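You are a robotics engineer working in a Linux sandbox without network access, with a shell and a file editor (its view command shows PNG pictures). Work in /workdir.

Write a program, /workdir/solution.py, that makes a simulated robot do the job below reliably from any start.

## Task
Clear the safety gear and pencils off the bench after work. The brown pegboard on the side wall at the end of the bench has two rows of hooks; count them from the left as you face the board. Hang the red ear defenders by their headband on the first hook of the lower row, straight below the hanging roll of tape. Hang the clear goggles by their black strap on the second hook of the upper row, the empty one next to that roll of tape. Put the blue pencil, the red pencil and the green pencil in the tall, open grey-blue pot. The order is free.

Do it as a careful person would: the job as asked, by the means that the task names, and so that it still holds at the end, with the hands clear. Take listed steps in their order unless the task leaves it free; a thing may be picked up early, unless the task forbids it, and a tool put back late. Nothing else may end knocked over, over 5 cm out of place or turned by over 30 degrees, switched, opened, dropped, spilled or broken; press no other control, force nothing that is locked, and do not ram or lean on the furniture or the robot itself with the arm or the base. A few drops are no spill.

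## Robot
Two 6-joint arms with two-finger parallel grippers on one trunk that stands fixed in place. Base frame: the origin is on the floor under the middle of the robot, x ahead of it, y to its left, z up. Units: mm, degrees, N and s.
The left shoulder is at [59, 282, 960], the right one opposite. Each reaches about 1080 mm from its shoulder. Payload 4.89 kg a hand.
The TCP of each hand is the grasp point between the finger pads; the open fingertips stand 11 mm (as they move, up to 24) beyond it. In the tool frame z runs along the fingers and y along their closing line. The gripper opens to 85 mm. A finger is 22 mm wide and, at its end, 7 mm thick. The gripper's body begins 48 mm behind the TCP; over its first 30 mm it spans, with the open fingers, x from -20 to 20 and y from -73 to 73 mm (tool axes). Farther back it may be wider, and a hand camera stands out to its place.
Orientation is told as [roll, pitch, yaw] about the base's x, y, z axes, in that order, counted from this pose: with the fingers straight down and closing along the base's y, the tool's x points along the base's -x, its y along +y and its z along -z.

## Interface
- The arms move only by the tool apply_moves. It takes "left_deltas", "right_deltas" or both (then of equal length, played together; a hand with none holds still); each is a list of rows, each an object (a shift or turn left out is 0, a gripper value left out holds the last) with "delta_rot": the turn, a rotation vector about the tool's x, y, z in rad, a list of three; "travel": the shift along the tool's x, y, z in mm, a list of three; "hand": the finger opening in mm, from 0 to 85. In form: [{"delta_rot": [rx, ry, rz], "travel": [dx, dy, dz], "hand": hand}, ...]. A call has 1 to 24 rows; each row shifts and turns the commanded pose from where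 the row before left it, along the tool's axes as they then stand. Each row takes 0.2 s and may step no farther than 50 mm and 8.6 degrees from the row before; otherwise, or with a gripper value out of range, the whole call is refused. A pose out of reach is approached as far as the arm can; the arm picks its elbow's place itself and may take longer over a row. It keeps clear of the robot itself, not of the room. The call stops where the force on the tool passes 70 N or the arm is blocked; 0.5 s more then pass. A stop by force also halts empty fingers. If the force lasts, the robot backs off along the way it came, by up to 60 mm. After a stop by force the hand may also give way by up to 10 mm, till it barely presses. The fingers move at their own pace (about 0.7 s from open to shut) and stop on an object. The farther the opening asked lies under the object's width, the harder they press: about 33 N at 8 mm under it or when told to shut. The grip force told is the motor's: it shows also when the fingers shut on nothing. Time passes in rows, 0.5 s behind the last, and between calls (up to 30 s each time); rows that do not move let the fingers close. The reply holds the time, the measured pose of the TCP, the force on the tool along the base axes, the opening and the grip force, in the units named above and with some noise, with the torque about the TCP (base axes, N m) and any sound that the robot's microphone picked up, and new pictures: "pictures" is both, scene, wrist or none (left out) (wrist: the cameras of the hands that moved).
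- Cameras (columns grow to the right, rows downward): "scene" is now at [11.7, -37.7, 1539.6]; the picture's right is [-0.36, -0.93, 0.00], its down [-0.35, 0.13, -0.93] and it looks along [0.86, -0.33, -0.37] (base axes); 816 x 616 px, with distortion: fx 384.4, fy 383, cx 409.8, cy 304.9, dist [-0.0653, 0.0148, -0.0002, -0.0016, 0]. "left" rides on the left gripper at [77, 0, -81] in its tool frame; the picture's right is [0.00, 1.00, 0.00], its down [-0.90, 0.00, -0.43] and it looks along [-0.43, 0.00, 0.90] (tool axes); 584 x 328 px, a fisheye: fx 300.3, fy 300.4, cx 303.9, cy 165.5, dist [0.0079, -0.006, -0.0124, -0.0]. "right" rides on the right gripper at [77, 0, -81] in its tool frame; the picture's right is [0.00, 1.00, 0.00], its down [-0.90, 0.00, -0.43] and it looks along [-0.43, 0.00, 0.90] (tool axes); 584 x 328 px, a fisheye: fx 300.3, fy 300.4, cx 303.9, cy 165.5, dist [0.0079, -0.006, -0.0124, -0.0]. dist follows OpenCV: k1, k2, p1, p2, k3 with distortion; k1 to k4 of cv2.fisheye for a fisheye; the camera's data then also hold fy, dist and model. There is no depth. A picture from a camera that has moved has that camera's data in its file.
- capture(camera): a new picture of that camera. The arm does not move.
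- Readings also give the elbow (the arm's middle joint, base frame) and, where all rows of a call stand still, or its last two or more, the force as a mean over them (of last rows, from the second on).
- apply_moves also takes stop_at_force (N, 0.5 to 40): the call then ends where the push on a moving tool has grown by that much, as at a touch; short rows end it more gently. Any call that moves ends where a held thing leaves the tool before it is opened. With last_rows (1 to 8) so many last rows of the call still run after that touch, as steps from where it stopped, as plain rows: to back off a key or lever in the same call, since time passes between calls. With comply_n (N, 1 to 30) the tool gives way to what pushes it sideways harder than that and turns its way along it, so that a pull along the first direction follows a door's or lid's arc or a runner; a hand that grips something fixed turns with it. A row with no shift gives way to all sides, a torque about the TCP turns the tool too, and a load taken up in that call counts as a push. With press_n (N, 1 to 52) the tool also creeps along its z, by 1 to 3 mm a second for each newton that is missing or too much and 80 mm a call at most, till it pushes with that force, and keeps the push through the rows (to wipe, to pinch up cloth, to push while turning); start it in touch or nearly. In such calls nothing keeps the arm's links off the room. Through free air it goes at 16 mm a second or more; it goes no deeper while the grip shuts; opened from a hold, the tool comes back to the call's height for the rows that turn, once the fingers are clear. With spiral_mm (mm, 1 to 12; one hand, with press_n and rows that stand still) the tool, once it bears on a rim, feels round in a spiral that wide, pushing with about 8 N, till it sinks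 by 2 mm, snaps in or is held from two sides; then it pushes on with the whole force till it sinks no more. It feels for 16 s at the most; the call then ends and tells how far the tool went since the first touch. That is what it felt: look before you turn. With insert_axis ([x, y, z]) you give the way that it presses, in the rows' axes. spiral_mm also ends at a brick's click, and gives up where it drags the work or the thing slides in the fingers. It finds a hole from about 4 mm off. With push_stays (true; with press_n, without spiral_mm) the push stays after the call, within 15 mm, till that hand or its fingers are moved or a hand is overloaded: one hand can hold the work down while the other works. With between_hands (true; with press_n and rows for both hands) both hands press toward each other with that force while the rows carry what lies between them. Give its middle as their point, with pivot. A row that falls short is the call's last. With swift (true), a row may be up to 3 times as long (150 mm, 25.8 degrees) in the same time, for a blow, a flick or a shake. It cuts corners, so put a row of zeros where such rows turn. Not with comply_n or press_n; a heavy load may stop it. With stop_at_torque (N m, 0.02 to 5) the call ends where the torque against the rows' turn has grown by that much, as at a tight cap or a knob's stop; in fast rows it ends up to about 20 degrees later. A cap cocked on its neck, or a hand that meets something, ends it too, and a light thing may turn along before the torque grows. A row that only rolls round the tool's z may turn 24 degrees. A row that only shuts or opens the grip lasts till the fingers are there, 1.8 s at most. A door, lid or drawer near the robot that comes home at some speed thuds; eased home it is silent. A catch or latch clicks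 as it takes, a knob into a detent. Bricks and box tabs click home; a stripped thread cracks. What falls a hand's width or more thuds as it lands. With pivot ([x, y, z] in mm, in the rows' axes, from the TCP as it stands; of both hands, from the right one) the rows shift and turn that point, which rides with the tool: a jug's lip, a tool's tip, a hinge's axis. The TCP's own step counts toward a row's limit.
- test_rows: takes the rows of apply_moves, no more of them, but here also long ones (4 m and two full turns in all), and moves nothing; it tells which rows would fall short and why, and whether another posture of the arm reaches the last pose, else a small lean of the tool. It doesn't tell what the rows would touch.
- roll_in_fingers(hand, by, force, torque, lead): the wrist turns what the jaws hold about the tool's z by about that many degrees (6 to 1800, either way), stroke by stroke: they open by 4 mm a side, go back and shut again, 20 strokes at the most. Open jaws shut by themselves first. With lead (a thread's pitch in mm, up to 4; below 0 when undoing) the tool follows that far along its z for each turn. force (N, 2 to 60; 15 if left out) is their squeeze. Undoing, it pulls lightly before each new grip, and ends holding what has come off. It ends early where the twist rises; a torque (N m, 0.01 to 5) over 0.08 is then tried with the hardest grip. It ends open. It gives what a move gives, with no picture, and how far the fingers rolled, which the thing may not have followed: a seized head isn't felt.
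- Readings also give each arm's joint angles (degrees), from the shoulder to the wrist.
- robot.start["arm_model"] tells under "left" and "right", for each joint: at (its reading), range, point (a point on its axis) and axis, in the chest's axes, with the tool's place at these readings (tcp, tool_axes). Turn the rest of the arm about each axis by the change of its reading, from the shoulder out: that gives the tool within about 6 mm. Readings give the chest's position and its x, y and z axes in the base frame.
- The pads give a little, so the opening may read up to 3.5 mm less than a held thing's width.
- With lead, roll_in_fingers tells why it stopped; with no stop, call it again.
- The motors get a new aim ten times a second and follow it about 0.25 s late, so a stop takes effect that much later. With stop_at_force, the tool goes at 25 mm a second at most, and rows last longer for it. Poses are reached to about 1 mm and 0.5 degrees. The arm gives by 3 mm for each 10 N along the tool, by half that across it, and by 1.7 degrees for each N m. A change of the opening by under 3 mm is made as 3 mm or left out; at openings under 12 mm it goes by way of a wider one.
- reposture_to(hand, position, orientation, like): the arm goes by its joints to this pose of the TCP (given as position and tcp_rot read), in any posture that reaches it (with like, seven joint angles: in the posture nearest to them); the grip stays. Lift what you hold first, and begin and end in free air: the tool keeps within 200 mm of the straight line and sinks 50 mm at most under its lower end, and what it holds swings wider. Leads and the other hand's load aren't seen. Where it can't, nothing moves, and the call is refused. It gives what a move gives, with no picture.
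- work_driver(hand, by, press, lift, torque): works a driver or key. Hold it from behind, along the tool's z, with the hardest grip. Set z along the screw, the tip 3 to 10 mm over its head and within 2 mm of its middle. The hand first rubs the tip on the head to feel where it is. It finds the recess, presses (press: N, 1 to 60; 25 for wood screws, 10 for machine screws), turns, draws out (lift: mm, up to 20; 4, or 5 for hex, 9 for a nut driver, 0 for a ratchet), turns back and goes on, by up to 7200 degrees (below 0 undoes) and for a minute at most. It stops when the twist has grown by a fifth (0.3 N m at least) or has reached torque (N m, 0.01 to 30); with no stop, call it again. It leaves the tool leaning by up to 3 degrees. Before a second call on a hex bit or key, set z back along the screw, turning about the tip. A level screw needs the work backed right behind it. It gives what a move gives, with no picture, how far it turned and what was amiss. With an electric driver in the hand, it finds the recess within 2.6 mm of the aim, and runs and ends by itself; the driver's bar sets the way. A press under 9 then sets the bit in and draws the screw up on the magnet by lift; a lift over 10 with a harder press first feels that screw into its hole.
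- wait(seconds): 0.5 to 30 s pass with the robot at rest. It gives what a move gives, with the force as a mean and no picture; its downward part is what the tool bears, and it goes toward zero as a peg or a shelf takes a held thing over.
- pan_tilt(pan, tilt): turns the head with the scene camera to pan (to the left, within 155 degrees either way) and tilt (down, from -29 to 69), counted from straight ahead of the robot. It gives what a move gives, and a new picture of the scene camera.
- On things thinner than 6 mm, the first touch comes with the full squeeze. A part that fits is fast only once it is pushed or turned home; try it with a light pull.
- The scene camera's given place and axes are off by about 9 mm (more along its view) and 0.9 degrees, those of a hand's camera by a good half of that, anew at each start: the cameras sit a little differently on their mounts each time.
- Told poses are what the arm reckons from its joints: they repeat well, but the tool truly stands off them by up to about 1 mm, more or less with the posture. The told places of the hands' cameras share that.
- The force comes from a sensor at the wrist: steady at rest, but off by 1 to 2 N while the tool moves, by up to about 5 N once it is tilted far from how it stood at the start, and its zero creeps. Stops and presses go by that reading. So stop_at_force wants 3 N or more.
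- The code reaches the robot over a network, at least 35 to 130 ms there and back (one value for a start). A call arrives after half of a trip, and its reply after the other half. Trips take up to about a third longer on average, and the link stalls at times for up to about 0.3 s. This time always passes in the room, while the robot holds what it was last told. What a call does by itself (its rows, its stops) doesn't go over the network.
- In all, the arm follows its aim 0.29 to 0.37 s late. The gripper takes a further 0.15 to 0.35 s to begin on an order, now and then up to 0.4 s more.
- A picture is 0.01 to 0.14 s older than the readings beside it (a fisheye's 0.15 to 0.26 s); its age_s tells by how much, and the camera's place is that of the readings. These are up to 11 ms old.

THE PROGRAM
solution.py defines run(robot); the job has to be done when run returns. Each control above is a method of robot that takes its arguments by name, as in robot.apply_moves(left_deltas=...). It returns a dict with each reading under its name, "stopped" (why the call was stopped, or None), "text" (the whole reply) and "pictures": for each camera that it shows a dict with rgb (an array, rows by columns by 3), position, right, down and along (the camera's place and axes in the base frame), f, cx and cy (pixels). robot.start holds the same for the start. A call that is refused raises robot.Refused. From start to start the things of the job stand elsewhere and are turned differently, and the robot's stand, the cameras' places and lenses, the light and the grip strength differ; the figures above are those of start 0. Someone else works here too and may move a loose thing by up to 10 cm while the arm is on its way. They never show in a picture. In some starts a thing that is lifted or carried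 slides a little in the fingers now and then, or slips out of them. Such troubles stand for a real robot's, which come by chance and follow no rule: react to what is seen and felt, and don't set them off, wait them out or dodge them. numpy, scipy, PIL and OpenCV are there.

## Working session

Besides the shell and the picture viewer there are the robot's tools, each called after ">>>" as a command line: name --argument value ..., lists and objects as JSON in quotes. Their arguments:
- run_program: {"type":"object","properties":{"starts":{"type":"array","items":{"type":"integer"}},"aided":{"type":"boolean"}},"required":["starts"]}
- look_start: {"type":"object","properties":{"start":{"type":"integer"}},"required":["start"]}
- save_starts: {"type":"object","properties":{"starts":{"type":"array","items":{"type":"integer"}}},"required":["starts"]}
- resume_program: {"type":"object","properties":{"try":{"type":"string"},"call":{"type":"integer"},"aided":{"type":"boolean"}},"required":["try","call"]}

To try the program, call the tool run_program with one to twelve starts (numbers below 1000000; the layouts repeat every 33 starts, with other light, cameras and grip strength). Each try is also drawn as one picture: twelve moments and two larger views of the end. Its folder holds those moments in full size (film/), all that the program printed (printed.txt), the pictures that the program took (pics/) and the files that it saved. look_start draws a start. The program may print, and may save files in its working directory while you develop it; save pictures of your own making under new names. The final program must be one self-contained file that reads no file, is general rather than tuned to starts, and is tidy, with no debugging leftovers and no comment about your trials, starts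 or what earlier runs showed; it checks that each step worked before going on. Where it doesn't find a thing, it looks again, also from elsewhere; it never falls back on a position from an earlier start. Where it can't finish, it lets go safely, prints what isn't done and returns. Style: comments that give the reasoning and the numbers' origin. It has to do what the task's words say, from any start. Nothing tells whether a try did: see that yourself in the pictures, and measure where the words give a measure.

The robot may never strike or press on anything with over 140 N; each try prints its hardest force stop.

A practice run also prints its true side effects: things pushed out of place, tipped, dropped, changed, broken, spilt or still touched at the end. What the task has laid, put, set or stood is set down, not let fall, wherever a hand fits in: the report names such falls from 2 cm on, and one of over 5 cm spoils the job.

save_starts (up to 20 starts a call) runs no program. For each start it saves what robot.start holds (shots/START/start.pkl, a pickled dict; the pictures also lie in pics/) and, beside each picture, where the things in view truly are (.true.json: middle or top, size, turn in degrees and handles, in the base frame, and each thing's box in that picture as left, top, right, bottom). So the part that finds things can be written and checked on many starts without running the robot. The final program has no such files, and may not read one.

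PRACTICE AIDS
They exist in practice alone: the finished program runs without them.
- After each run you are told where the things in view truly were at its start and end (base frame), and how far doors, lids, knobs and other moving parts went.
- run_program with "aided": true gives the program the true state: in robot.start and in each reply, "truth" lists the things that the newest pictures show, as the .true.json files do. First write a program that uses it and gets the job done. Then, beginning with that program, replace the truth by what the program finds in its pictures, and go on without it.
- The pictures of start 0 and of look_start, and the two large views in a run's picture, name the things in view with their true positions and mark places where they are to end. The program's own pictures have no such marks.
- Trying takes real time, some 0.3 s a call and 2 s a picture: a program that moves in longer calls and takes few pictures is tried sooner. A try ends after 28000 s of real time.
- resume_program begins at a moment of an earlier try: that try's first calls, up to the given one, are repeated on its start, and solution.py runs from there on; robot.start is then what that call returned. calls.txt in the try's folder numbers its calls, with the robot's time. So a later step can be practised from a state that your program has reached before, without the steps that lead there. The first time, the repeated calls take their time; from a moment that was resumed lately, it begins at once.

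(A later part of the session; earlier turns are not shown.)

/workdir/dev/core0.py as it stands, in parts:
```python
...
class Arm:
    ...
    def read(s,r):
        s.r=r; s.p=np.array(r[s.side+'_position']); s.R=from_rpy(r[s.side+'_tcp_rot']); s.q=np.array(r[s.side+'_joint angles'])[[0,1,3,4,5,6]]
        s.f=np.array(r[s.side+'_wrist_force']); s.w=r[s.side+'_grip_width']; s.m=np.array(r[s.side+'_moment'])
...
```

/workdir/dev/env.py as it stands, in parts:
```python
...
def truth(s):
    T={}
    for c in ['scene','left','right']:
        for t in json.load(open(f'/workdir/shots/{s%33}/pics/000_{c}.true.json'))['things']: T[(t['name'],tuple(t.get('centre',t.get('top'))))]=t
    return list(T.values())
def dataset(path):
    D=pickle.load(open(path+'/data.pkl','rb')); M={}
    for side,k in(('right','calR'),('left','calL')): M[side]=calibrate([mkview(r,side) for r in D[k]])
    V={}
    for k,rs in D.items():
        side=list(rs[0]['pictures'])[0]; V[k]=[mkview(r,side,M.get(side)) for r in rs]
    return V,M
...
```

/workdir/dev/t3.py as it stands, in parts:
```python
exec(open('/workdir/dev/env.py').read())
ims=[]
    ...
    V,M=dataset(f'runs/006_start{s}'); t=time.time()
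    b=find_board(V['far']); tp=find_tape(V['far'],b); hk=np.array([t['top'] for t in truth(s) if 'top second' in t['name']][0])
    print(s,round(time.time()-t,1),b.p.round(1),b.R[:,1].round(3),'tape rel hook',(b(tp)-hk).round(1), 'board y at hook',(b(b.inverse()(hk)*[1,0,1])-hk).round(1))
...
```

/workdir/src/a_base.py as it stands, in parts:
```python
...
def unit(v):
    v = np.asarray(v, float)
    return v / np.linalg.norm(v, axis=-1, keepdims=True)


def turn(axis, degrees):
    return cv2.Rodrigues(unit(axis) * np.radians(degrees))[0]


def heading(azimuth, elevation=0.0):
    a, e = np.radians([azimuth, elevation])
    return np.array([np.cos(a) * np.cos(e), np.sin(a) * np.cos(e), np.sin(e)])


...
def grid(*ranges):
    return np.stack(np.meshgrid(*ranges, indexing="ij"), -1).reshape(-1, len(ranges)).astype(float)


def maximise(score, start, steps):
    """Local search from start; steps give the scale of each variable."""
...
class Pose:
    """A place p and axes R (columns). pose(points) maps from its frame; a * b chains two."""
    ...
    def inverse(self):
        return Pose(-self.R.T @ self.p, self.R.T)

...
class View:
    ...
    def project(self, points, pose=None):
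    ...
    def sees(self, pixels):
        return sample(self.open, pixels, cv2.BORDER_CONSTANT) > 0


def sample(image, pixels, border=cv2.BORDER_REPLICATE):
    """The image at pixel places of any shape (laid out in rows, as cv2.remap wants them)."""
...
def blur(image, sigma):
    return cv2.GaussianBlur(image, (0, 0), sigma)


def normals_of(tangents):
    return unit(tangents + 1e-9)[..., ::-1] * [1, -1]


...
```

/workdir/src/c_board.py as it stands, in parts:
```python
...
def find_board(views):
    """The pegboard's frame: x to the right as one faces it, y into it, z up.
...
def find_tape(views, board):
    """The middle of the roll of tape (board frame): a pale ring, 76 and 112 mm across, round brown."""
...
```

```bash
cd /workdir && cat >> src/c_board.py <<'E'

class Hook:
    """A wire hook. Its frame is the board's, moved to where the stem would meet the board."""

    WIRE = 2.3    # radius
    # Measured on pictures: the back wire's top, the root, the knee and the upturned tip's end.
    BACK, ROOT, KNEE, TIP = np.array([(0, -5, 16), (0, -5, 0), (0, -77, 2), (0, -85, 21)], float)
    PLATE = np.array([16.5, 0, 13]), np.array([0, -2, 8])    # a double hook's: half size, middle

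    def __init__(self, prongs):
        self.prongs, self.pose = prongs, None

    def wires(self):
        """Each straight piece as (start, end, whether it is the stem)."""
        return [(a + x * X, b + x * X, stem) for x in self.prongs for a, b, stem in
                ((self.ROOT, self.BACK, False), (self.ROOT, self.KNEE, True), (self.KNEE, self.TIP, False))]

    def points(self):
        return self.pose(np.vstack([np.linspace(a, b, 16) for a, b, _ in self.wires()]))

    def scores(self, views, images, board, places):
        """How well the hook fits at each place (board frame). The steel mirrors the room: upright
        parts are bluer than the board, while the stem mirrors the board and is browner still."""
        terms = []
        for view, (blue, tint) in zip(views, images):
            for a, b, stem in self.wires():
                at = view.project(board(places[:, None] + np.linspace(a, b, 10)[1:-1]))
                range_ = np.linalg.norm(board(places[0]) - view.pose.p)
                side = normals_of(at[:, -1:] - at[:, :1]) * max(2.5, 2 * self.WIRE * view.K[0, 0] / range_)
                image = -tint if stem else blue
                ridge = sample(image, at) - (sample(image, at + side) + sample(image, at - side)) / 2
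                terms.append((np.tanh(3 * ridge) * view.sees(at)).mean(1))
            if len(self.prongs) > 1:
                half, middle = self.PLATE
                rim = np.array([(i, 0, k) for i in (-1, -0.5, 0, 0.5, 1) for k in (-1, 0, 1)
                                if 1 in (abs(i), abs(k))])
                inner, outer = (view.project(board(places[:, None] + middle + rim * (half + d))) for d in (-2, 3))
                edge = np.tanh(3 * (sample(blue, inner) - sample(blue, outer))) * view.sees(inner)
                terms += [edge.mean(1)] * 2
        return np.mean(terms, 0)

    def find(self, views, board, low, high, step):
        """Searches between two corners (board frame), keeps the best place and tells its score."""
        images = [(blur(np.log(v.rgb[..., 2] + 10), 1.0),
                   blur(np.log((v.rgb[..., 2] + 10) / (v.rgb[..., 0] + 10)), 1.0)) for v in views]
        places = grid(*(np.arange(a, b + 0.1, step) for a, b in zip(low, high)))
        start = places[self.scores(views, images, board, places).argmax()]
        best, score = maximise(lambda v: self.scores(views, images, board, v[None])[0], start, np.ones(3))
        self.pose = Pose(board(best), board.R)
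        return score

E
cat > src/d_things.py <<'E'

# ---------------------------------------------------------------- ear defenders and goggles

def standing_at(v):
    """The pose of a thing on the bench from x, y, z and its turn about the vertical."""
    return Pose(v[:3], turn(Z, v[3]))


def ball(centre, radii):
    """Points spread over an ellipsoid."""
    return np.array([centre + radii * heading(a, e) for e in (-60, -30, 0, 30, 60)
                     for a in range(0, 360, 30)] + [centre + radii * Z, centre - radii * Z])


class Gear:
    """A thing with a stiff dark loop to hang it by.

    Its frame, as it lies: origin on the bench under the loop's apex, x out through the apex, z up.
    The loop is an arc of an ellipse whose plane dips toward the apex; the band leans by itself.
    """

    ARC = 105    # the dark part reaches this far to each side of the apex

    def __init__(self, name, half_span, depth, dip, lean, width, thickness, body, red):
        self.name, self.width, self.thickness, self.red = name, width, thickness, red
        self.half_span, self.depth, self.body = half_span, depth, body
        self.outward, self.apex = heading(0, -dip), width / 2 * Z
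        self.across = heading(0, 90 - lean)    # along the band's width
        self.upward = heading(0, -lean)        # square to the band at the apex
        angles = np.linspace(-self.ARC, self.ARC, 31)
        self.line = np.array([self.middle(a) for a in angles])
        normals = np.array([self.normal(a) for a in angles])
        outline = np.array([(1, 0.8), (0, 1), (-1, 0.8), (-1, -0.8), (0, -1), (1, -0.8)])
        self.sections = (self.line[:, None] + outline[:, :1] * thickness / 2 * normals[:, None]
                         + outline[:, 1:] * width / 2 * self.across)
        self.points = np.vstack([self.sections.reshape(-1, 3), body])
        self.pose = None

    def middle(self, angle):
        c, s, _ = heading(angle)
        return self.apex + self.depth * (c - 1) * self.outward + self.half_span * s * Y

    def normal(self, angle):
        c, s, _ = heading(angle)
        return unit(c / (self.depth * self.outward @ self.upward) * self.upward + s / self.half_span * Y)

    def contrast(self, view, shade, pose, reach):
        """Along the loop: how much lighter it is just outside both its outlines, and where it is seen."""
        at = view.project(pose(self.sections))
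        middle = at.mean(1)
        side = normals_of(np.gradient(middle, axis=0))
        spread = ((at - middle[:, None]) * side[:, None]).sum(2)
        low, high = spread.min(1), spread.max(1)
        inset = np.minimum(reach, (high - low) / 2)
        probes = middle + np.array([low - reach, low + inset, high + reach, high - inset])[..., None] * side
        a, b, c, d = sample(shade, probes)
        return (np.tanh(2 * (a - b)) + np.tanh(2 * (c - d))) / 2, view.sees(probes).all(0)

    def fit(self, views, posed, start, steps, cost=lambda v: 0.0):
        """Fits the loop's outline, coarse to fine; posed(v) is the pose for the variables v.
        Returns the pose and the mean contrast of the part in view (about 0.5 when right)."""
        best = np.asarray(start, float)
        for sigma, reach in ((2.5, 4.0), (1.3, 2.2), (0.7, 1.4)):
            shades = [blur(v.shade, sigma) for v in views]

            def score(v):
                parts = [self.contrast(view, shade, posed(v), reach) for view, shade in zip(views, shades)]
                edges, seen = np.concatenate(parts, 1)
                return (edges * seen).sum() / max(seen.sum(), 10)

            best, _ = maximise(lambda v: score(v) - cost(v), best, steps * sigma / 2.5)
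        return posed(best), score(best)

    def refit(self, views):
        """The same thing close up, still flat on the bench."""
        start = np.r_[self.pose.p, np.degrees(np.arctan2(self.pose.R[1, 0], self.pose.R[0, 0]))]
        # Turning about the loop's own middle keeps the turn and the shifts apart in the search.
        hub = Pose(-self.depth * X, np.eye(3))
        start[:3] = self.pose(hub.p)
        return self.fit(views, lambda v: standing_at(np.r_[v[:2], start[2], v[2]]) * hub.inverse(),
                        start[[0, 1, 3]], np.array([4, 4, 3]),
                        lambda v: 0.02 * ((v[2] - start[3]) / 5) ** 2)

    def find(self, views, bench, low, high):
        """Searches the bench between two corners for the loop, in every turn."""
        cell, margin = 4.0, 220
        xs, ys = (np.arange(a - margin, b + margin, cell) for a, b in zip(low, high))
        disc = cv2.getStructuringElement(cv2.MORPH_ELLIPSE, (25, 25))
        darks = [np.minimum(blur(cv2.morphologyEx(v.shade, cv2.MORPH_BLACKHAT, disc), 1.0), 0.6) for v in views]
        reds = [np.clip(np.log((v.rgb[..., 0] + 10) / (v.rgb[..., 1] + 10)) - 0.2, 0, 0.6) for v in views]
        layers = {}

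        def layer(images, z):
            """What the views agree on in the level plane z above the bench."""
            key = id(images), round(z / 5)
            if key not in layers:
                pixels = [v.project(grid(xs, ys, [bench + 5 * key[1]])) for v in views]
                seen = np.array([v.sees(at) for v, at in zip(views, pixels)])
                total = sum(sample(image, at) * s for image, at, s in zip(images, pixels, seen))
                layers[key] = (total / np.maximum(seen.sum(0), len(views) / 2)).reshape(len(xs), len(ys))
            return layers[key]

        # Dark on the loop, not dark beside it nor where the loop would go on; red on the cups.
        beside = np.array([self.normal(a) for a in np.linspace(-self.ARC, self.ARC, len(self.line))])
        probes = [(darks, self.line, 1.0), (darks, self.line + 22 * beside, -0.35),
                  (darks, self.line - 22 * beside, -0.35)]
        if len(self.red):
            probes.append((reds, self.red, 1.0))
        pad, found = int(margin / cell), []
        for yaw in range(0, 360, 5):
            score = 0.0
            for images, points, weight in probes:
                for point in points @ turn(Z, yaw).T:
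                    i, j = np.round(point[:2] / cell).astype(int) + pad
                    score = score + weight / len(points) * layer(images, point[2])[
                        i:i + len(xs) - 2 * pad, j:j + len(ys) - 2 * pad]
            i, j = np.unravel_index(score.argmax(), score.shape)
            found.append((score.max(), xs[i + pad], ys[j + pad], yaw))
        rough, x, y, yaw = max(found)
        self.pose = standing_at([x, y, bench, yaw])
        self.pose, score = self.refit(views)
        return rough, score


def ear_defenders():
    """Sizes from pictures: a padded band on a 107 mm circle, and two cups 95 x 50 x 82 mm."""
    cups = [np.array([-138.0, y, 42]) for y in (-34, 34)]
    return Gear("ear defenders", half_span=53.5, depth=53.5, dip=12, lean=15, width=34, thickness=8,
                body=np.vstack([ball(c, np.array([50, 28, 41])) for c in cups]),
                red=np.array([(x, y, 58.0) for x in (-160, -138, -116) for y in (-42, 42)]))


def goggles():
    """Sizes from pictures: a 20 mm strap that slopes down from a frame 164 mm wide and 76 high."""
    frame = [(-82 - r * np.cos(a), 80 * np.sin(a), z) for a in np.radians(np.arange(-90, 91, 10))
             for r in (45, 76) for z in (2, 38, 76)]
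    return Gear("goggles", half_span=80, depth=60.5, dip=21, lean=0, width=20, thickness=2,
                body=np.array(frame), red=np.empty((0, 3)))


# ---------------------------------------------------------------- pot

class Pot:
    RADIUS, BORE, HEIGHT, FLOOR = 50.0, 46.0, 140.0, 6.0

    def __init__(self):
        self.foot = None

    def outline(self, view, feet):
        """Pixels on the rim, the two sides and the foot's front, with their outward normals."""
        toward = unit((view.pose.p - feet.mean(0)) * [1, 1, 0])
        beside = np.cross(Z, toward)
        graze = np.arccos(min(1.0, self.RADIUS / np.linalg.norm((view.pose.p - feet.mean(0))[:2])))
        rim, foot = np.radians(np.arange(0, 360, 12)), np.linspace(-graze, graze, 12)
        angle = np.r_[rim, foot, [graze] * 9, [-graze] * 9][:, None]
        height = np.r_[0 * rim + self.HEIGHT, 0 * foot, np.tile(np.linspace(10, self.HEIGHT - 10, 9), 2)]
        out = np.cos(angle) * toward + np.sin(angle) * beside
        along = np.where((np.arange(len(angle)) < len(rim) + len(foot))[:, None], np.cross(Z, out), Z)
        points = feet[:, None] + self.RADIUS * out + height[:, None] * Z
        at = view.project(points)
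        side = normals_of(view.project(points + along) - at)
        return at, side * np.sign(((view.project(points + out) - at) * side).sum(-1, keepdims=True))

    def scores(self, views, images, feet, reach):
        """Outline contrast of any sign, times the share of the inside that has the pot's colour."""
        core = np.array([r * heading(a) + z * Z for r, a in ((0, 0), (32, 0), (32, 90), (32, 180), (32, 270))
                         for z in (20, 55, 90, 125)])
        total, weight = 0.0, 0.0
        for view, (colour, match) in zip(views, images):
            at, out = self.outline(view, feet)
            seen, inside = view.sees(at), view.project(feet[:, None] + core)
            step = np.linalg.norm(sample(colour, at + reach * out) - sample(colour, at - reach * out), axis=-1)
            shown = view.sees(inside)
            share = (sample(match, inside) * shown).sum(1) / np.maximum(shown.sum(1), 1)
            total, weight = total + (np.tanh(2 * step) * seen).sum(1) * share, weight + seen.sum(1)
        return total / np.maximum(weight, 30 * max(1, len(views) / 2))

    def find(self, views, bench, low, high):
        """Searches the bench between two corners; returns the foot's middle and its score."""
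        def images(sigma):
            for view in views:
                colour = blur(np.log(view.rgb + 10), sigma)
                # Grey-blue: clearly more blue than red, but less so than the machines' paint.
                blue = colour[..., 2] - colour[..., 0]
                yield colour, np.clip(np.minimum(blue - 0.02, 0.85 - blue) / 0.12, 0, 1)

        rough, sharp = list(images(1.6)), list(images(0.7))
        feet = grid(np.arange(low[0], high[0], 5), np.arange(low[1], high[1], 5), [bench])
        # The outline depends a little on where the pot stands, so it is scored patch by patch.
        patch = (feet[:, 0] // 120) * 1000 + feet[:, 1] // 120
        score = np.empty(len(feet))
        for key in np.unique(patch):
            score[patch == key] = self.scores(views, rough, feet[patch == key], 2.5)
        best, top = maximise(lambda v: self.scores(views, sharp, np.r_[v, bench][None], 1.3)[0],
                             feet[score.argmax(), :2], np.array([2, 2]))
        return np.r_[best, bench], top


# ---------------------------------------------------------------- pencils

class Pencil:
    """Its frame: origin at the blunt end of its axis, x toward the point, z up as it lies."""

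    LENGTH, PAINTED, RADIUS = 175.0, 157.0, 3.6

    def __init__(self, colour):
        self.colour, self.name, self.pose = colour, colour + " pencil", None
        self.points = np.linspace(0, self.LENGTH, 23)[:, None] * X

    def paint(self, view):
        """How strongly each pixel has this pencil's colour; about 0 on the bench."""
        red, green, blue = np.moveaxis(np.log(blur(view.rgb, 0.6) + 15), -1, 0)
        return {"red": red - green - np.abs(green - blue), "blue": blue - np.maximum(green, red),
                "green": 2 * np.minimum(green - red, green - blue)}[self.colour]

    def strip(self, views, images, pose, along, across):
        """The views' middle value on a patch of the pencil's frame; NaN where none sees it."""
        points = pose(grid(along, across, [0]))
        values = []
        for view, image in zip(views, images):
            at = view.project(points)
            values.append(np.ma.masked_array(sample(image, at), ~view.sees(at)))
        return np.ma.median(np.ma.stack(values), 0).filled(np.nan).reshape(len(along), len(across))

    def find(self, views, bench, low, high):
        """Searches the bench between two corners for a thin, long streak of the colour."""
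        cell = 2.0
        xs, ys = (np.arange(a - 90, b + 90, cell) for a, b in zip(low, high))
        paints = [self.paint(v) for v in views]
        flat = np.nan_to_num(self.strip(views, paints, Pose((bench + self.RADIUS) * Z, np.eye(3)), xs, ys))
        offsets = grid(np.arange(-42, 43), np.arange(-42, 43)) * cell
        found = []
        for yaw in range(0, 180, 3):
            d, n = heading(yaw)[:2], heading(yaw + 90)[:2]
            # A streak stands out on both sides, 10 mm away; a wide patch of the colour does not.
            sides = [cv2.warpAffine(flat, np.column_stack([np.eye(2), s * 10 / cell * n[::-1]]), flat.shape[::-1])
                     for s in (-1, 1)]
            ridge = np.clip(flat - np.maximum(*sides), -0.1, 0.3)
            line = (np.abs(offsets @ d) < self.PAINTED / 2) * np.exp(-(offsets @ n / 2) ** 2)
            score = cv2.filter2D(ridge, -1, (line / line.sum()).reshape(85, 85), borderType=cv2.BORDER_CONSTANT)
            i, j = np.unravel_index(score.argmax(), score.shape)
            found.append((score.max(), xs[i], ys[j], yaw))
        score, x, y, yaw = max(found)
        self.pose = standing_at([x, y, bench + self.RADIUS, yaw]) * Pose(-self.PAINTED / 2 * X, np.eye(3))
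        return score

    def refit(self, views):
        """Sets the axis on the streak and the ends on the paint's ends. Returns the pose, turned
        so that x runs toward the bare wood of the point, and the share of paint found in view."""
        paints, pose = [self.paint(v) for v in views], self.pose
        along, across = np.arange(-30, self.PAINTED + 31, 1.0), np.arange(-14, 14.1, 0.5)
        body = (along > 8) & (along < self.PAINTED - 8)
        for _ in range(3):
            patch = self.strip(views, paints, pose, along, across)
            seen = np.isfinite(patch).all(1)
            if (seen & body).sum() < 30:
                return pose, 0.0
            patch = np.nan_to_num(patch)
            patch -= np.percentile(patch, 25, axis=1, keepdims=True)
            peak = patch.max(1)
            level = max(np.median(peak[seen & body]), 0.2)
            rows = seen & body & (peak > 0.5 * level)
            if rows.sum() < 25:
                return pose, 0.0
            weight = np.clip(patch[rows] - 0.6 * peak[rows, None], 0, None)
            slope, offset = np.polyfit(along[rows], weight @ across / weight.sum(1), 1)
            pose = pose * standing_at([0, offset, 0, np.degrees(np.arctan(slope))])
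        # Slide a bar of the painted length along the axis; what is hidden counts neither way.
        painted = np.clip(patch[:, np.abs(across) < 2].mean(1) / level - 0.5, -0.5, 0.5) * seen
        slides = np.arange(-28, 29)
        fits = [painted[(along >= s) & (along < s + self.PAINTED)].sum() - 0.01 * abs(s) for s in slides]
        pose = pose * Pose(slides[np.argmax(fits)] * X, np.eye(3))
        return pose, rows.sum() / (seen & body).sum()

    def point_outward(self, views):
        """Turns the frame end for end if the bare wood, yellower than the bench, is at its origin."""
        channel = 1 if self.colour == "red" else 0    # one in which the paint's blur looks least like wood
        woods = [np.log((v.rgb[..., channel] + 15) / (v.rgb[..., 2] + 15)) for v in views]
        ends = [self.pose, self.pose * standing_at([self.PAINTED, 0, 0, 180])]
        strips = [self.strip(views, woods, end, self.PAINTED + np.arange(4, 12), [-8, -1, 0, 1, 8]) for end in ends]
        wood = [np.nan_to_num(s[:, 1:4].mean() - s[:, ::4].mean(), nan=0.04) for s in strips]
        self.pose = ends[np.argmax(wood)]
        return wood

E
cat > dev/t4.py <<'E'
exec(open('/workdir/dev/env.py').read())
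def yawof(P): return np.degrees(np.arctan2(P.R[1,0],P.R[0,0]))
wrap=lambda a:(a+180)%360-180
for path in sys.argv[1:]:
    s=int(path.split('start')[1]); V,M=dataset(path); T=truth(s); get=lambda n:[t for t in T if n in t['name']]
    t0=time.time(); out=f'{s}: '
    b=find_board(V['far']); tp=find_tape(V['far'],b); hk=np.array(get('top second')[0]['top'])+[0,-50,-7]
    for key,H,lo,hi,tr in(('low',Hook((-10.5,10.5)),(-15,0,-280),(15,0,-90),hk+[177.8,0,-203.2]),('up',Hook((0,)),(90,0,15),(270,0,60),hk)):
        s1=H.find(V['far'],b,tp+lo,tp+hi,2); e1=H.pose.p-tr; c=b.inverse()(H.pose.p)
        s2=H.find(V[key],b,c-[14,6,14],c+[14,6,14],2); out+=f'{key} {s1:.2f} {e1.round(0)} {s2:.2f} {(H.pose.p-tr).round(1)} '
    print(out,round(time.time()-t0,1)); t0=time.time(); out='    '
    for G,n,ap in((ear_defenders(),'ear',88),(goggles(),'gogg',78)):
        sc=G.find(V['right'],850,(520,-680),(980,100)); t=get(n)[0]
        out+=f"{n} {np.round(sc,2)} {(G.pose([-ap,0,0])-t['centre'])[:2].round(1)} {wrap(yawof(G.pose)-t['yaw']-90):.1f}/{wrap(yawof(G.pose)-t['yaw']+90):.1f} "
    print(out,round(time.time()-t0,1)); t0=time.time(); out='    '
    f,sc=Pot().find(V['left'][2:],850,(560,-400),(950,450)); out+=f"pot {sc:.2f} {(f-get('pot')[0]['centre'])[:2].round(1)} "
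    f2,sc=Pot().find(V['bench'],850,f-130,f+130); out+=f"scene {sc:.2f} {(f2-f)[:2].round(1)} {time.time()-t0:.1f} "
    for c in('red','green','blue'):
        P=Pencil(c); sc=P.find(V['left'],850,(540,-250),(950,520)); P.pose,sh=P.refit(V['left']); w=P.point_outward(V['left']); m=P.pose([87.5,0,0])
        t=min(get('pencil'),key=lambda t:np.linalg.norm(m-t['centre'])); out+=f"\n       {c} {sc:.2f} {sh:.2f} {(P.pose.R.T@(m-t['centre']))[:2].round(1)} {wrap(yawof(P.pose)-t['yaw']):.1f} {np.round(w,2)}"
    print(out,round(time.time()-t0,1))
E
python3 dev/t4.py runs/006_start*
```

```text
10: low 0.32 [-6. 14.  3.] 0.43 [-4.1  5.9  0.3] up 0.24 [1. 2. 1.] 0.70 [0.9 0.3 1.9]  2.2
    ear [0.98 0.42] [-0.8  2.1] 0.4/-179.6 gogg [0.49 0.78] [-2.8  3. ] -1.2/178.8  0.8
    pot 0.57 [ 4.2 -0.5] scene 0.72 [19.8 11.8] 0.9 
       red 0.29 1.00 [-2.2 -0.3] 0.1 [0.   0.18]
       green 0.29 1.00 [-3.8 -1.2] -0.1 [0.   0.26]
       blue 0.29 1.00 [-2.1 -0.2] -0.3 [-0.01  0.27] 2.5
25: low 0.31 [-9.  5. -2.] 0.46 [-3.2  1.6 -0.4] up 0.27 [-4. -2. -2.] 0.68 [-2.4 -0.3  0.1]  2.2
    ear [0.96 0.42] [-4.7 -3.2] -0.5/179.5 gogg [0.45 0.68] [-6.8 -5.3] -5.1/174.9  0.9
    pot 0.59 [ 4.3 -4. ] scene 0.69 [-4.4 -8.7] 1.0 
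       red 0.30 1.00 [-4.  1.] -0.1 [0.18 0.  ]
       green 0.29 1.00 [ 0.1 -0.6] -0.1 [0.01 0.26]
       blue 0.30 1.00 [-5.   1.5] -0.6 [ 0.28 -0.01] 2.6
27: low 0.37 [-1. -3. -5.] 0.47 [ 0.5 -0.6 -1.2] up 0.34 [-2. -4. -1.] 0.70 [-1.6 -1.4 -0.7]  2.0
    ear [1.   0.42] [-5.4 -3.7] -2.4/177.6 gogg [0.46 0.71] [-7.3 -3.5] -3.8/176.2  0.9
    pot 0.49 [ 0.2 -2.1] scene 0.72 [25.7  4.3] 1.0 
       red 0.30 1.00 [-1.6  2.9] -0.5 [0.16 0.  ]
       green 0.28 1.00 [-5.   3.8] -0.6 [0.18 0.  ]
       blue 0.29 1.00 [-4.8 -1.9] -0.0 [-0.    0.11] 2.6
30: low 0.37 [  9. -11.  -1.] 0.39 [-1.7 -7.1 -0.3] up 0.28 [ 2. -2.  2.] 0.67 [ 1.3 -0.7  0.2]  2.0
    ear [0.99 0.44] [0.1 1.3] -0.0/180.0 gogg [0.45 0.71] [-2.4  0.3] -0.8/179.2  0.9
    pot 0.56 [0.4 3.3] scene 0.70 [-10.5 -11.4] 0.9 
       red 0.30 1.00 [-3.6 -2.3] 0.1 [-0.    0.12]
       green 0.28 1.00 [-7.4 -5.4] 0.1 [0.   0.22]
       blue 0.29 1.00 [-3.9 -5.3] 1.0 [-0.    0.23] 2.7
```

```bash
cd /workdir; ls; ls src dev runs; wc -l src/*.py dev/*.py; cat src/a_base.py
```

```text
dev
pics
runs
shots
solution.py
src
start0
tab.py
dev:
X.pkl
ba.py
cam.py
core0.py
env.py
fing.py
shape.py
shape2.py
sheet.py
st.py
t1.py
t2.py
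t3.py
t4.py

runs:
002_start1
004_start0
005_start0
006_start10
006_start25
006_start27
006_start30

src:
a_base.py
b_map.py
c_board.py
d_things.py
  241 src/a_base.py
   58 src/b_map.py
  115 src/c_board.py
  284 src/d_things.py
   37 dev/ba.py
   34 dev/cam.py
   66 dev/core0.py
   24 dev/env.py
   44 dev/fing.py
   31 dev/shape.py
   37 dev/shape2.py
   10 dev/sheet.py
   44 dev/st.py
   15 dev/t1.py
    8 dev/t2.py
   37 dev/t3.py
   21 dev/t4.py
 1106 total
"""Hang the ear defenders and the goggles on the pegboard; stand three pencils in the pot.

Plan: calibrate both hand cameras on their own fingertips, map the bench by stereo, find the two
hooks, then pick and place one thing at a time. Each thing is found again just before it is
gripped, each placing is felt and then looked at, and what failed is tried again.
Units: mm, degrees and N, in the base frame unless said otherwise.
"""
import itertools

import cv2
import numpy as np
from scipy import ndimage
from scipy.optimize import minimize
from scipy.spatial import cKDTree
from scipy.spatial.transform import Rotation

X, Y, Z = np.eye(3)


class Failed(Exception):
    """A step did not work; the text tells which."""


# ---------------------------------------------------------------- geometry

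def unit(v):
    v = np.asarray(v, float)
    return v / np.linalg.norm(v, axis=-1, keepdims=True)


def turn(axis, degrees):
    return cv2.Rodrigues(unit(axis) * np.radians(degrees))[0]


def heading(azimuth, elevation=0.0):
    a, e = np.radians([azimuth, elevation])
    return np.array([np.cos(a) * np.cos(e), np.sin(a) * np.cos(e), np.sin(e)])


def axes_from(z, x):
    """Right-handed axes (columns) with this z, and their x as near to the given x as can be."""
    z = unit(z)
    x = unit(x - z * (x @ z))
    return np.column_stack([x, np.cross(z, x), z])


def grid(*ranges):
    return np.stack(np.meshgrid(*ranges, indexing="ij"), -1).reshape(-1, len(ranges)).astype(float)


def maximise(score, start, steps):
    """Local search from start; steps give the scale of each variable."""
    start = np.asarray(start, float)
    simplex = np.vstack([np.zeros(len(start)), np.eye(len(start))])
    found = minimize(lambda v: -score(start + v * steps), simplex[0], method="Nelder-Mead",
                     options=dict(initial_simplex=simplex, xatol=0.03, fatol=1e-4))
    return start + found.x * steps, -found.fun


class Pose:
    """A place p and axes R (columns). pose(points) maps from its frame; a * b chains two."""

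    def __init__(self, p, R):
        self.p, self.R = np.asarray(p, float), np.asarray(R, float)

    def __call__(self, points):
        return np.asarray(points, float) @ self.R.T + self.p

    def __mul__(self, other):
        return Pose(self(other.p), self.R @ other.R)

    def inverse(self):
        return Pose(-self.R.T @ self.p, self.R.T)

    def shifted(self, by):
        return Pose(self.p + by, self.R)

    def nudged(self, change):
        """Shifted along, then turned about, its own axes: six numbers."""
        return self * Pose(change[:3], cv2.Rodrigues(np.radians(change[3:]))[0])

    def gap(self, other):
        """Distance and angle to another pose."""
        cosine = (np.trace(self.R.T @ other.R) - 1) / 2
        return np.linalg.norm(self.p - other.p), np.degrees(np.arccos(np.clip(cosine, -1, 1)))

    def toward(self, other, share):
        swing = Rotation.from_matrix(self.R.T @ other.R).as_rotvec()
        return Pose(self.p + share * (other.p - self.p), self.R @ cv2.Rodrigues(swing * share)[0])


DOWN = np.diag([-1.0, 1.0, -1.0])    # tool axes at roll = pitch = yaw = 0
# The hand camera in the tool frame (robot's data); its axes are the picture's right, down, along.
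HAND_CAMERA = Pose([77, 0, -81], axes_from([-0.43, 0, 0.90], Y))


def aim_camera(eye, along, top):
    """The tool pose that puts its camera at eye, looking along, the picture's top toward top."""
    return Pose(eye, axes_from(along, np.cross(along, top))) * HAND_CAMERA.inverse()


# ---------------------------------------------------------------- gripper shape

PAD_HALF = 11.0    # a finger is 22 mm wide


def tip_reach(opening):
    """The fingertips swing on an arc: 11 mm beyond the TCP when open, 24 mm when shut."""
    return 24.0 - 13.0 * (max(opening - 10.0, 0.0) / 75.0) ** 2


def finger_boxes(opening):
    """Boxes (low corner, high corner; tool frame) round pad, finger back and links of each side."""
    inner, tip = opening / 2, tip_reach(opening)
    boxes = [((-PAD_HALF, inner, tip - 38), (PAD_HALF, inner + 8, tip)),
             ((-8, inner, tip - 38), (8, inner + 15, tip - 10)),
             ((-15, inner, -48), (15, inner + 28, tip - 38)),
             ((-20, 0, -78), (20, 63 + opening / 8.5, -48))]
    boxes = np.array(boxes, float)
    return np.vstack([boxes, boxes * [1, -1, 1]])


def box_corners(box):
    return np.array(list(itertools.product(*np.transpose(box))))


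# ---------------------------------------------------------------- cameras

class View:
    """A picture with its camera. mount corrects the told place; tool and opening mask the fingers."""

    def __init__(self, picture, mount=np.zeros(6), tool=None, opening=None):
        self.rgb = np.asarray(picture["rgb"], np.float32)
        axes = np.column_stack([picture["right"], picture["down"], picture["along"]])
        self.told = Pose(picture["position"], Rotation.from_matrix(axes).as_matrix())
        self.pose, self.tool = self.told.nudged(mount), tool
        self.K = np.array([[picture["f"], 0, picture["cx"]], [0, picture["fy"], picture["cy"]],
                           [0, 0, 1.0]])
        self.dist, self.fisheye = np.asarray(picture["dist"], float), picture["model"] == "fisheye"
        # Log brightness: its differences do not depend on the exposure.
        self.shade = np.log(self.rgb.max(2) + 10)
        self.open = np.ones(self.shade.shape, np.uint8)
        if self.fisheye:    # the lens's image circle ends a little over one focal length out
            self.open[:] = 0
            cv2.circle(self.open, (int(picture["cx"]), int(picture["cy"])), int(picture["f"]), 1, -1)
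        if tool is not None:
            for box in finger_boxes(opening):
                self.hide(tool(box_corners(box)))

    def hide(self, corners):
        """Marks what a convex body covers, and 3 px round it, as not to be used."""
        hull = cv2.convexHull(np.round(self.project(corners)).astype(np.int32))
        cv2.fillConvexPoly(self.open, hull, 0)
        cv2.polylines(self.open, [hull], True, 0, 6)

    def project(self, points, pose=None):
        pose, d = pose or self.pose, self.dist
        x, y, z = np.moveaxis((points - pose.p) @ pose.R, -1, 0)
        if self.fisheye:
            r = np.hypot(x, y) + 1e-9
            t = np.minimum(np.arctan2(r, z), 1.4)
            t2 = t * t
            k = t * (1 + t2 * (d[0] + t2 * (d[1] + t2 * (d[2] + t2 * d[3])))) / r
            x, y = x * k, y * k
        else:
            x, y = x / np.maximum(z, 1), y / np.maximum(z, 1)
            r2 = x * x + y * y
            k = 1 + r2 * (d[0] + r2 * (d[1] + r2 * d[4]))
            x, y = (x * k + 2 * d[2] * x * y + d[3] * (r2 + 2 * x * x),
                    y * k + 2 * d[3] * x * y + d[2] * (r2 + 2 * y * y))
        return np.stack([self.K[0, 0] * x + self.K[0, 2], self.K[1, 1] * y + self.K[1, 2]], -1)

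    def rays(self, pixels):
        undistort = cv2.fisheye.undistortPoints if self.fisheye else cv2.undistortPoints
        flat = undistort(np.asarray(pixels, float).reshape(-1, 1, 2), self.K, self.dist)[:, 0]
        return unit(np.column_stack([flat, np.ones(len(flat))]) @ self.pose.R.T)

    def on_plane(self, pixels, point, normal):
        rays = self.rays(pixels)
        return self.pose.p + rays * ((point - self.pose.p) @ normal / (rays @ normal))[:, None]

    def sees(self, pixels):
        return sample(self.open, pixels, cv2.BORDER_CONSTANT) > 0


def sample(image, pixels, border=cv2.BORDER_REPLICATE):
    """The image at pixel places of any shape (laid out in rows, as cv2.remap wants them)."""
    shape, count = pixels.shape[:-1], pixels[..., 0].size
    rows = np.zeros((-(-count // 256) * 256, 2), np.float32)
    rows[:count] = pixels.reshape(-1, 2)
    values = cv2.remap(image, rows.reshape(-1, 256, 2), None, cv2.INTER_LINEAR, borderMode=border)
    return values.reshape((-1,) + image.shape[2:])[:count].reshape(shape + image.shape[2:])


def blur(image, sigma):
    return cv2.GaussianBlur(image, (0, 0), sigma)


def normals_of(tangents):
    return unit(tangents + 1e-9)[..., ::-1] * [1, -1]


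# Straight pieces of one fully open finger's outline as its camera sees it (tool frame): the pad's
# end, its far edge, the finger's back, the tip and the knuckle.
FINGER_EDGES = np.array([[(8, 42.6, 11.3), (-6, 42.6, 11.3)], [(-10.2, 42.6, 4), (-10.2, 42.6, -23)],
                         [(6.5, 57, -2), (6.5, 57, -19)], [(11, 46, 10), (11, 43, 10)],
                         [(13.5, 52, -28), (13.5, 55, -30)]])


def calibrate(views):
    """How a hand camera sits off its told place, from the dark open fingers against the room.

    Shift and roll are found. What is left, about 0.5 degrees of tilt, is then nil at the
    fingertips and 1 mm at twice their distance.
    """
    view = views[0]
    shade = np.log(np.mean([v.rgb.mean(2) for v in views], 0) + 10)
    share = np.linspace(0, 1, 6)[:, None, None]
    ends = [(FINGER_EDGES[:, 0] * (1 - s) + FINGER_EDGES[:, 1] * s).reshape(-1, 3)
            for s in (share, share + 0.01)]
    points, ahead = (np.vstack([e, e * [1, -1, 1]]) for e in ends)
    inside = view.tool(np.sign(points) * [0, 45, 0] - 12 * Z)
    points, pixels = view.tool(points), view.project(view.tool(points))
    out = normals_of(view.project(view.tool(ahead)) - pixels)
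    out *= np.sign(((pixels - view.project(inside)) * out).sum(1))[:, None]

    def contrast(image, at, reach):
        return np.tanh(2 * (sample(image, at + reach * out) - sample(image, at - reach * out))).mean(-1)

    # Three times the stated error: 12 mm across the view, more along it.
    shifts = grid(np.arange(-12, 13), np.arange(-12, 13), np.arange(-20, 21, 2))
    rough = contrast(blur(shade, 1.5), view.project(points - (shifts @ view.told.R.T)[:, None]), 2.5)
    sharp = blur(shade, 0.8)

    def mount(v):
        return np.r_[v[:3], 0, 0, v[3]]

    best, _ = maximise(lambda v: contrast(sharp, view.project(points, view.told.nudged(mount(v))), 1.0),
                       np.r_[shifts[rough.argmax()], 0], np.array([0.7, 0.7, 1.5, 0.5]))
    return mount(best)
```

```bash
cd /workdir; cat src/b_map.py src/c_board.py
```

```text
# ---------------------------------------------------------------- stereo map of the bench

def stereo_points(views):
    """3-D points on edges and texture, from views that differ only by shifts across their axis.

    All are redrawn as pinhole pictures with the same axes; a depth is then a plain shift between
    two of them, and the depth at which the neighbours match best is taken.
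    """
    R, focal, (width, height) = views[0].pose.R, 290.0, (600, 370)
    rows, cols = np.mgrid[:height, :width]
    centre = np.array([width / 2, height / 2 + 10])
    rays = np.dstack([(cols - centre[0]) / focal, (rows - centre[1]) / focal, np.ones(rows.shape)]) @ R.T
    window, flat = (7, 7), []
    for view in views:
        pixels = view.project(view.pose.p + rays)
        image = blur(sample(np.log(view.rgb.mean(2) + 20), pixels), 0.8)
        image -= blur(image, 3)
        # Contrast is levelled, down to a floor of 2 % that keeps the grain from matching.
        image /= np.sqrt(cv2.blur(image * image, window) + 0.02 ** 2)
        flat.append(image * cv2.erode(view.sees(pixels).astype(np.uint8), np.ones((5, 5))))
    energy = [np.sqrt(cv2.blur(image * image, window) + 0.03) for image in flat]
    nearness = np.linspace(1 / 800, 1 / 330, 100)    # about a pixel a step at the longest baseline
    clouds = []
    for ref, view in enumerate(views):
        offsets = [(view.pose.p - other.pose.p) @ R for other in views]
        neighbours = np.argsort(np.linalg.norm(offsets, axis=1))[1:5]
        match = np.empty((len(nearness), height, width), np.float32)
        for k, near in enumerate(nearness):
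            scores = []
            for i in neighbours:
                warp = np.column_stack([np.eye(2), -focal * near * offsets[i][:2]])
                image = cv2.warpAffine(flat[i], warp, (width, height))
                scale = cv2.warpAffine(energy[i], warp, (width, height), borderValue=1)
                scores.append(cv2.blur(flat[ref] * image, window) / (scale * energy[ref]))
            # The worst neighbour is left out: the point may be hidden from it.
            mean = (sum(scores) - np.minimum.reduce(scores)) / (len(scores) - 1)
            match[k] = 0.7 * mean + 0.3 * cv2.blur(mean, (15, 15))
        best, top = match.argmax(0), match.max(0)
        inner = np.clip(best, 1, len(nearness) - 2)
        before, after = match[inner - 1, rows, cols], match[inner + 1, rows, cols]
        fine = inner + np.clip((after - before) / (2 * (2 * top - before - after) + 1e-6), -1, 1)
        match[np.abs(np.arange(len(nearness))[:, None, None] - best) <= 4] = -1
        sure = (top > 0.42) & (top - match.max(0) > 0.06) & (np.abs(flat[ref]) > 0.4) & (best == inner)
        depth = 1 / np.interp(fine[sure], np.arange(len(nearness)), nearness)
        clouds.append(view.pose.p + rays[sure] * depth[:, None])
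    # A point counts when two more views have found points of their own within 5 mm of it.
    trees = [cKDTree(cloud) for cloud in clouds]
    return np.vstack([cloud[sum(tree.query(cloud, k=2, distance_upper_bound=5)[0][:, 1] < 5
                                for tree in trees) >= 3] for cloud in clouds])


def bench_height(points):
    """Stains, pencils and the bench's own edge make its top the commonest height."""
    counts, edges = np.histogram(points[:, 2], np.arange(600, 1100, 1.0))
    level = edges[ndimage.gaussian_filter1d(counts.astype(float), 2).argmax()] + 0.5
    return float(np.median(points[np.abs(points[:, 2] - level) < 4, 2]))


# ---------------------------------------------------------------- pegboard and hooks

def brown(view):
    red, green, blue = np.moveaxis(blur(view.rgb, 1.0) + 5, -1, 0)
    return ((red > 1.5 * blue) & (red > 1.15 * green) & (green > 1.1 * blue)).astype(np.float32)


def find_board(views):
    """The pegboard's frame: x to the right as one faces it, y into it, z up.

    It is the upright plane on which the holes that the first view shows fall on those of the
    others. Unequal baselines rule out the matches that are one hole off.
    """
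    first, disc = views[0], np.ones((9, 9), np.uint8)
    inside = cv2.erode(cv2.morphologyEx(brown(first), cv2.MORPH_CLOSE, disc) * first.open, disc)
    count, labels, stats, _ = cv2.connectedComponentsWithStats(inside.astype(np.uint8))
    if count < 2 or stats[1:, 4].max() < 5000:
        raise Failed("no pegboard in view")
    pixels = np.argwhere(labels == 1 + stats[1:, 4].argmax())[::11, ::-1].astype(float)
    rays = first.rays(pixels)
    middle = unit(rays.mean(0))

    def frame(v):
        into = heading(v[1])
        return Pose((first.pose.p + v[0] * middle), np.column_stack([np.cross(into, Z), into, Z]))

    def agreement(v, spots):
        board = frame(v)
        points = first.pose.p + rays * (v[0] * (middle @ board.R[:, 1]) / (rays @ board.R[:, 1]))[:, None]
        mine, total = sample(spots[0], pixels), 0.0
        for view, image in zip(views[1:], spots[1:]):
            at = view.project(points)
            other = sample(image, at) * view.sees(at)
            total += mine @ other / (np.linalg.norm(mine) * np.linalg.norm(other) + 1e-6)
        return total / (len(views) - 1)

    def holes(sigma):
        return [np.clip(blur(v.shade, sigma) - blur(v.shade, 3 * sigma), -0.1, 0.1) for v in views]

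    rough, sharp = holes(2.0), holes(1.2)
    # The side wall is on the robot's right, at most 20 degrees off square.
    start = max(grid(np.arange(250, 800, 8), np.arange(-110, -69, 2)), key=lambda v: agreement(v, rough))
    best, score = maximise(lambda v: agreement(v, sharp), start, np.array([3, 1]))
    if score < 0.25:
        raise Failed("the pegboard's holes do not match between views")
    return frame(best)


def find_tape(views, board):
    """The middle of the roll of tape (board frame): a pale ring, 76 and 112 mm across, round brown."""
    places = grid(np.arange(-450, 450, 4), [-25], np.arange(-350, 350, 4))
    angles = np.radians(np.arange(0, 360, 15))
    circle = np.column_stack([np.cos(angles), 0 * angles, np.sin(angles)])
    score = np.zeros(len(places))
    for view in views:
        image = blur(brown(view), 2)
        for radius, weight in ((12, 1.0), (47, -1.5), (75, 0.5)):
            at = view.project(board(places[:, None] + radius * circle))
            score += weight * np.where(view.sees(at), sample(image, at), 0.5).mean(1) / len(views)
    if score.max() < 0.5:
        raise Failed("no roll of tape on the pegboard")
    return places[score.argmax()] * [1, 0, 1]


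class Hook:
    """A wire hook. Its frame is the board's, moved to where the stem would meet the board."""

    WIRE = 2.3    # radius
    # Measured on pictures: the back wire's top, the root, the knee and the upturned tip's end.
    BACK, ROOT, KNEE, TIP = np.array([(0, -5, 16), (0, -5, 0), (0, -77, 2), (0, -85, 21)], float)
    PLATE = np.array([16.5, 0, 13]), np.array([0, -2, 8])    # a double hook's: half size, middle

    def __init__(self, prongs):
        self.prongs, self.pose = prongs, None

    def wires(self):
        """Each straight piece as (start, end, whether it is the stem)."""
        return [(a + x * X, b + x * X, stem) for x in self.prongs for a, b, stem in
                ((self.ROOT, self.BACK, False), (self.ROOT, self.KNEE, True), (self.KNEE, self.TIP, False))]

    def points(self):
        return self.pose(np.vstack([np.linspace(a, b, 16) for a, b, _ in self.wires()]))

    def scores(self, views, images, board, places):
        """How well the hook fits at each place (board frame). The steel mirrors the room: upright
        parts are bluer than the board, while the stem mirrors the board and is browner still."""
        terms = []
        for view, (blue, tint) in zip(views, images):
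            for a, b, stem in self.wires():
                at = view.project(board(places[:, None] + np.linspace(a, b, 10)[1:-1]))
                range_ = np.linalg.norm(board(places[0]) - view.pose.p)
                side = normals_of(at[:, -1:] - at[:, :1]) * max(2.5, 2 * self.WIRE * view.K[0, 0] / range_)
                image = -tint if stem else blue
                ridge = sample(image, at) - (sample(image, at + side) + sample(image, at - side)) / 2
                terms.append((np.tanh(3 * ridge) * view.sees(at)).mean(1))
            if len(self.prongs) > 1:
                half, middle = self.PLATE
                rim = np.array([(i, 0, k) for i in (-1, -0.5, 0, 0.5, 1) for k in (-1, 0, 1)
                                if 1 in (abs(i), abs(k))])
                inner, outer = (view.project(board(places[:, None] + middle + rim * (half + d))) for d in (-2, 3))
                edge = np.tanh(3 * (sample(blue, inner) - sample(blue, outer))) * view.sees(inner)
                terms += [edge.mean(1)] * 2
        return np.mean(terms, 0)

    def find(self, views, board, low, high, step):
        """Searches between two corners (board frame), keeps the best place and tells its score."""
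        images = [(blur(np.log(v.rgb[..., 2] + 10), 1.0),
                   blur(np.log((v.rgb[..., 2] + 10) / (v.rgb[..., 0] + 10)), 1.0)) for v in views]
        places = grid(*(np.arange(a, b + 0.1, step) for a, b in zip(low, high)))
        start = places[self.scores(views, images, board, places).argmax()]
        best, score = maximise(lambda v: self.scores(views, images, board, v[None])[0], start, np.ones(3))
        self.pose = Pose(board(best), board.R)
        return score
```

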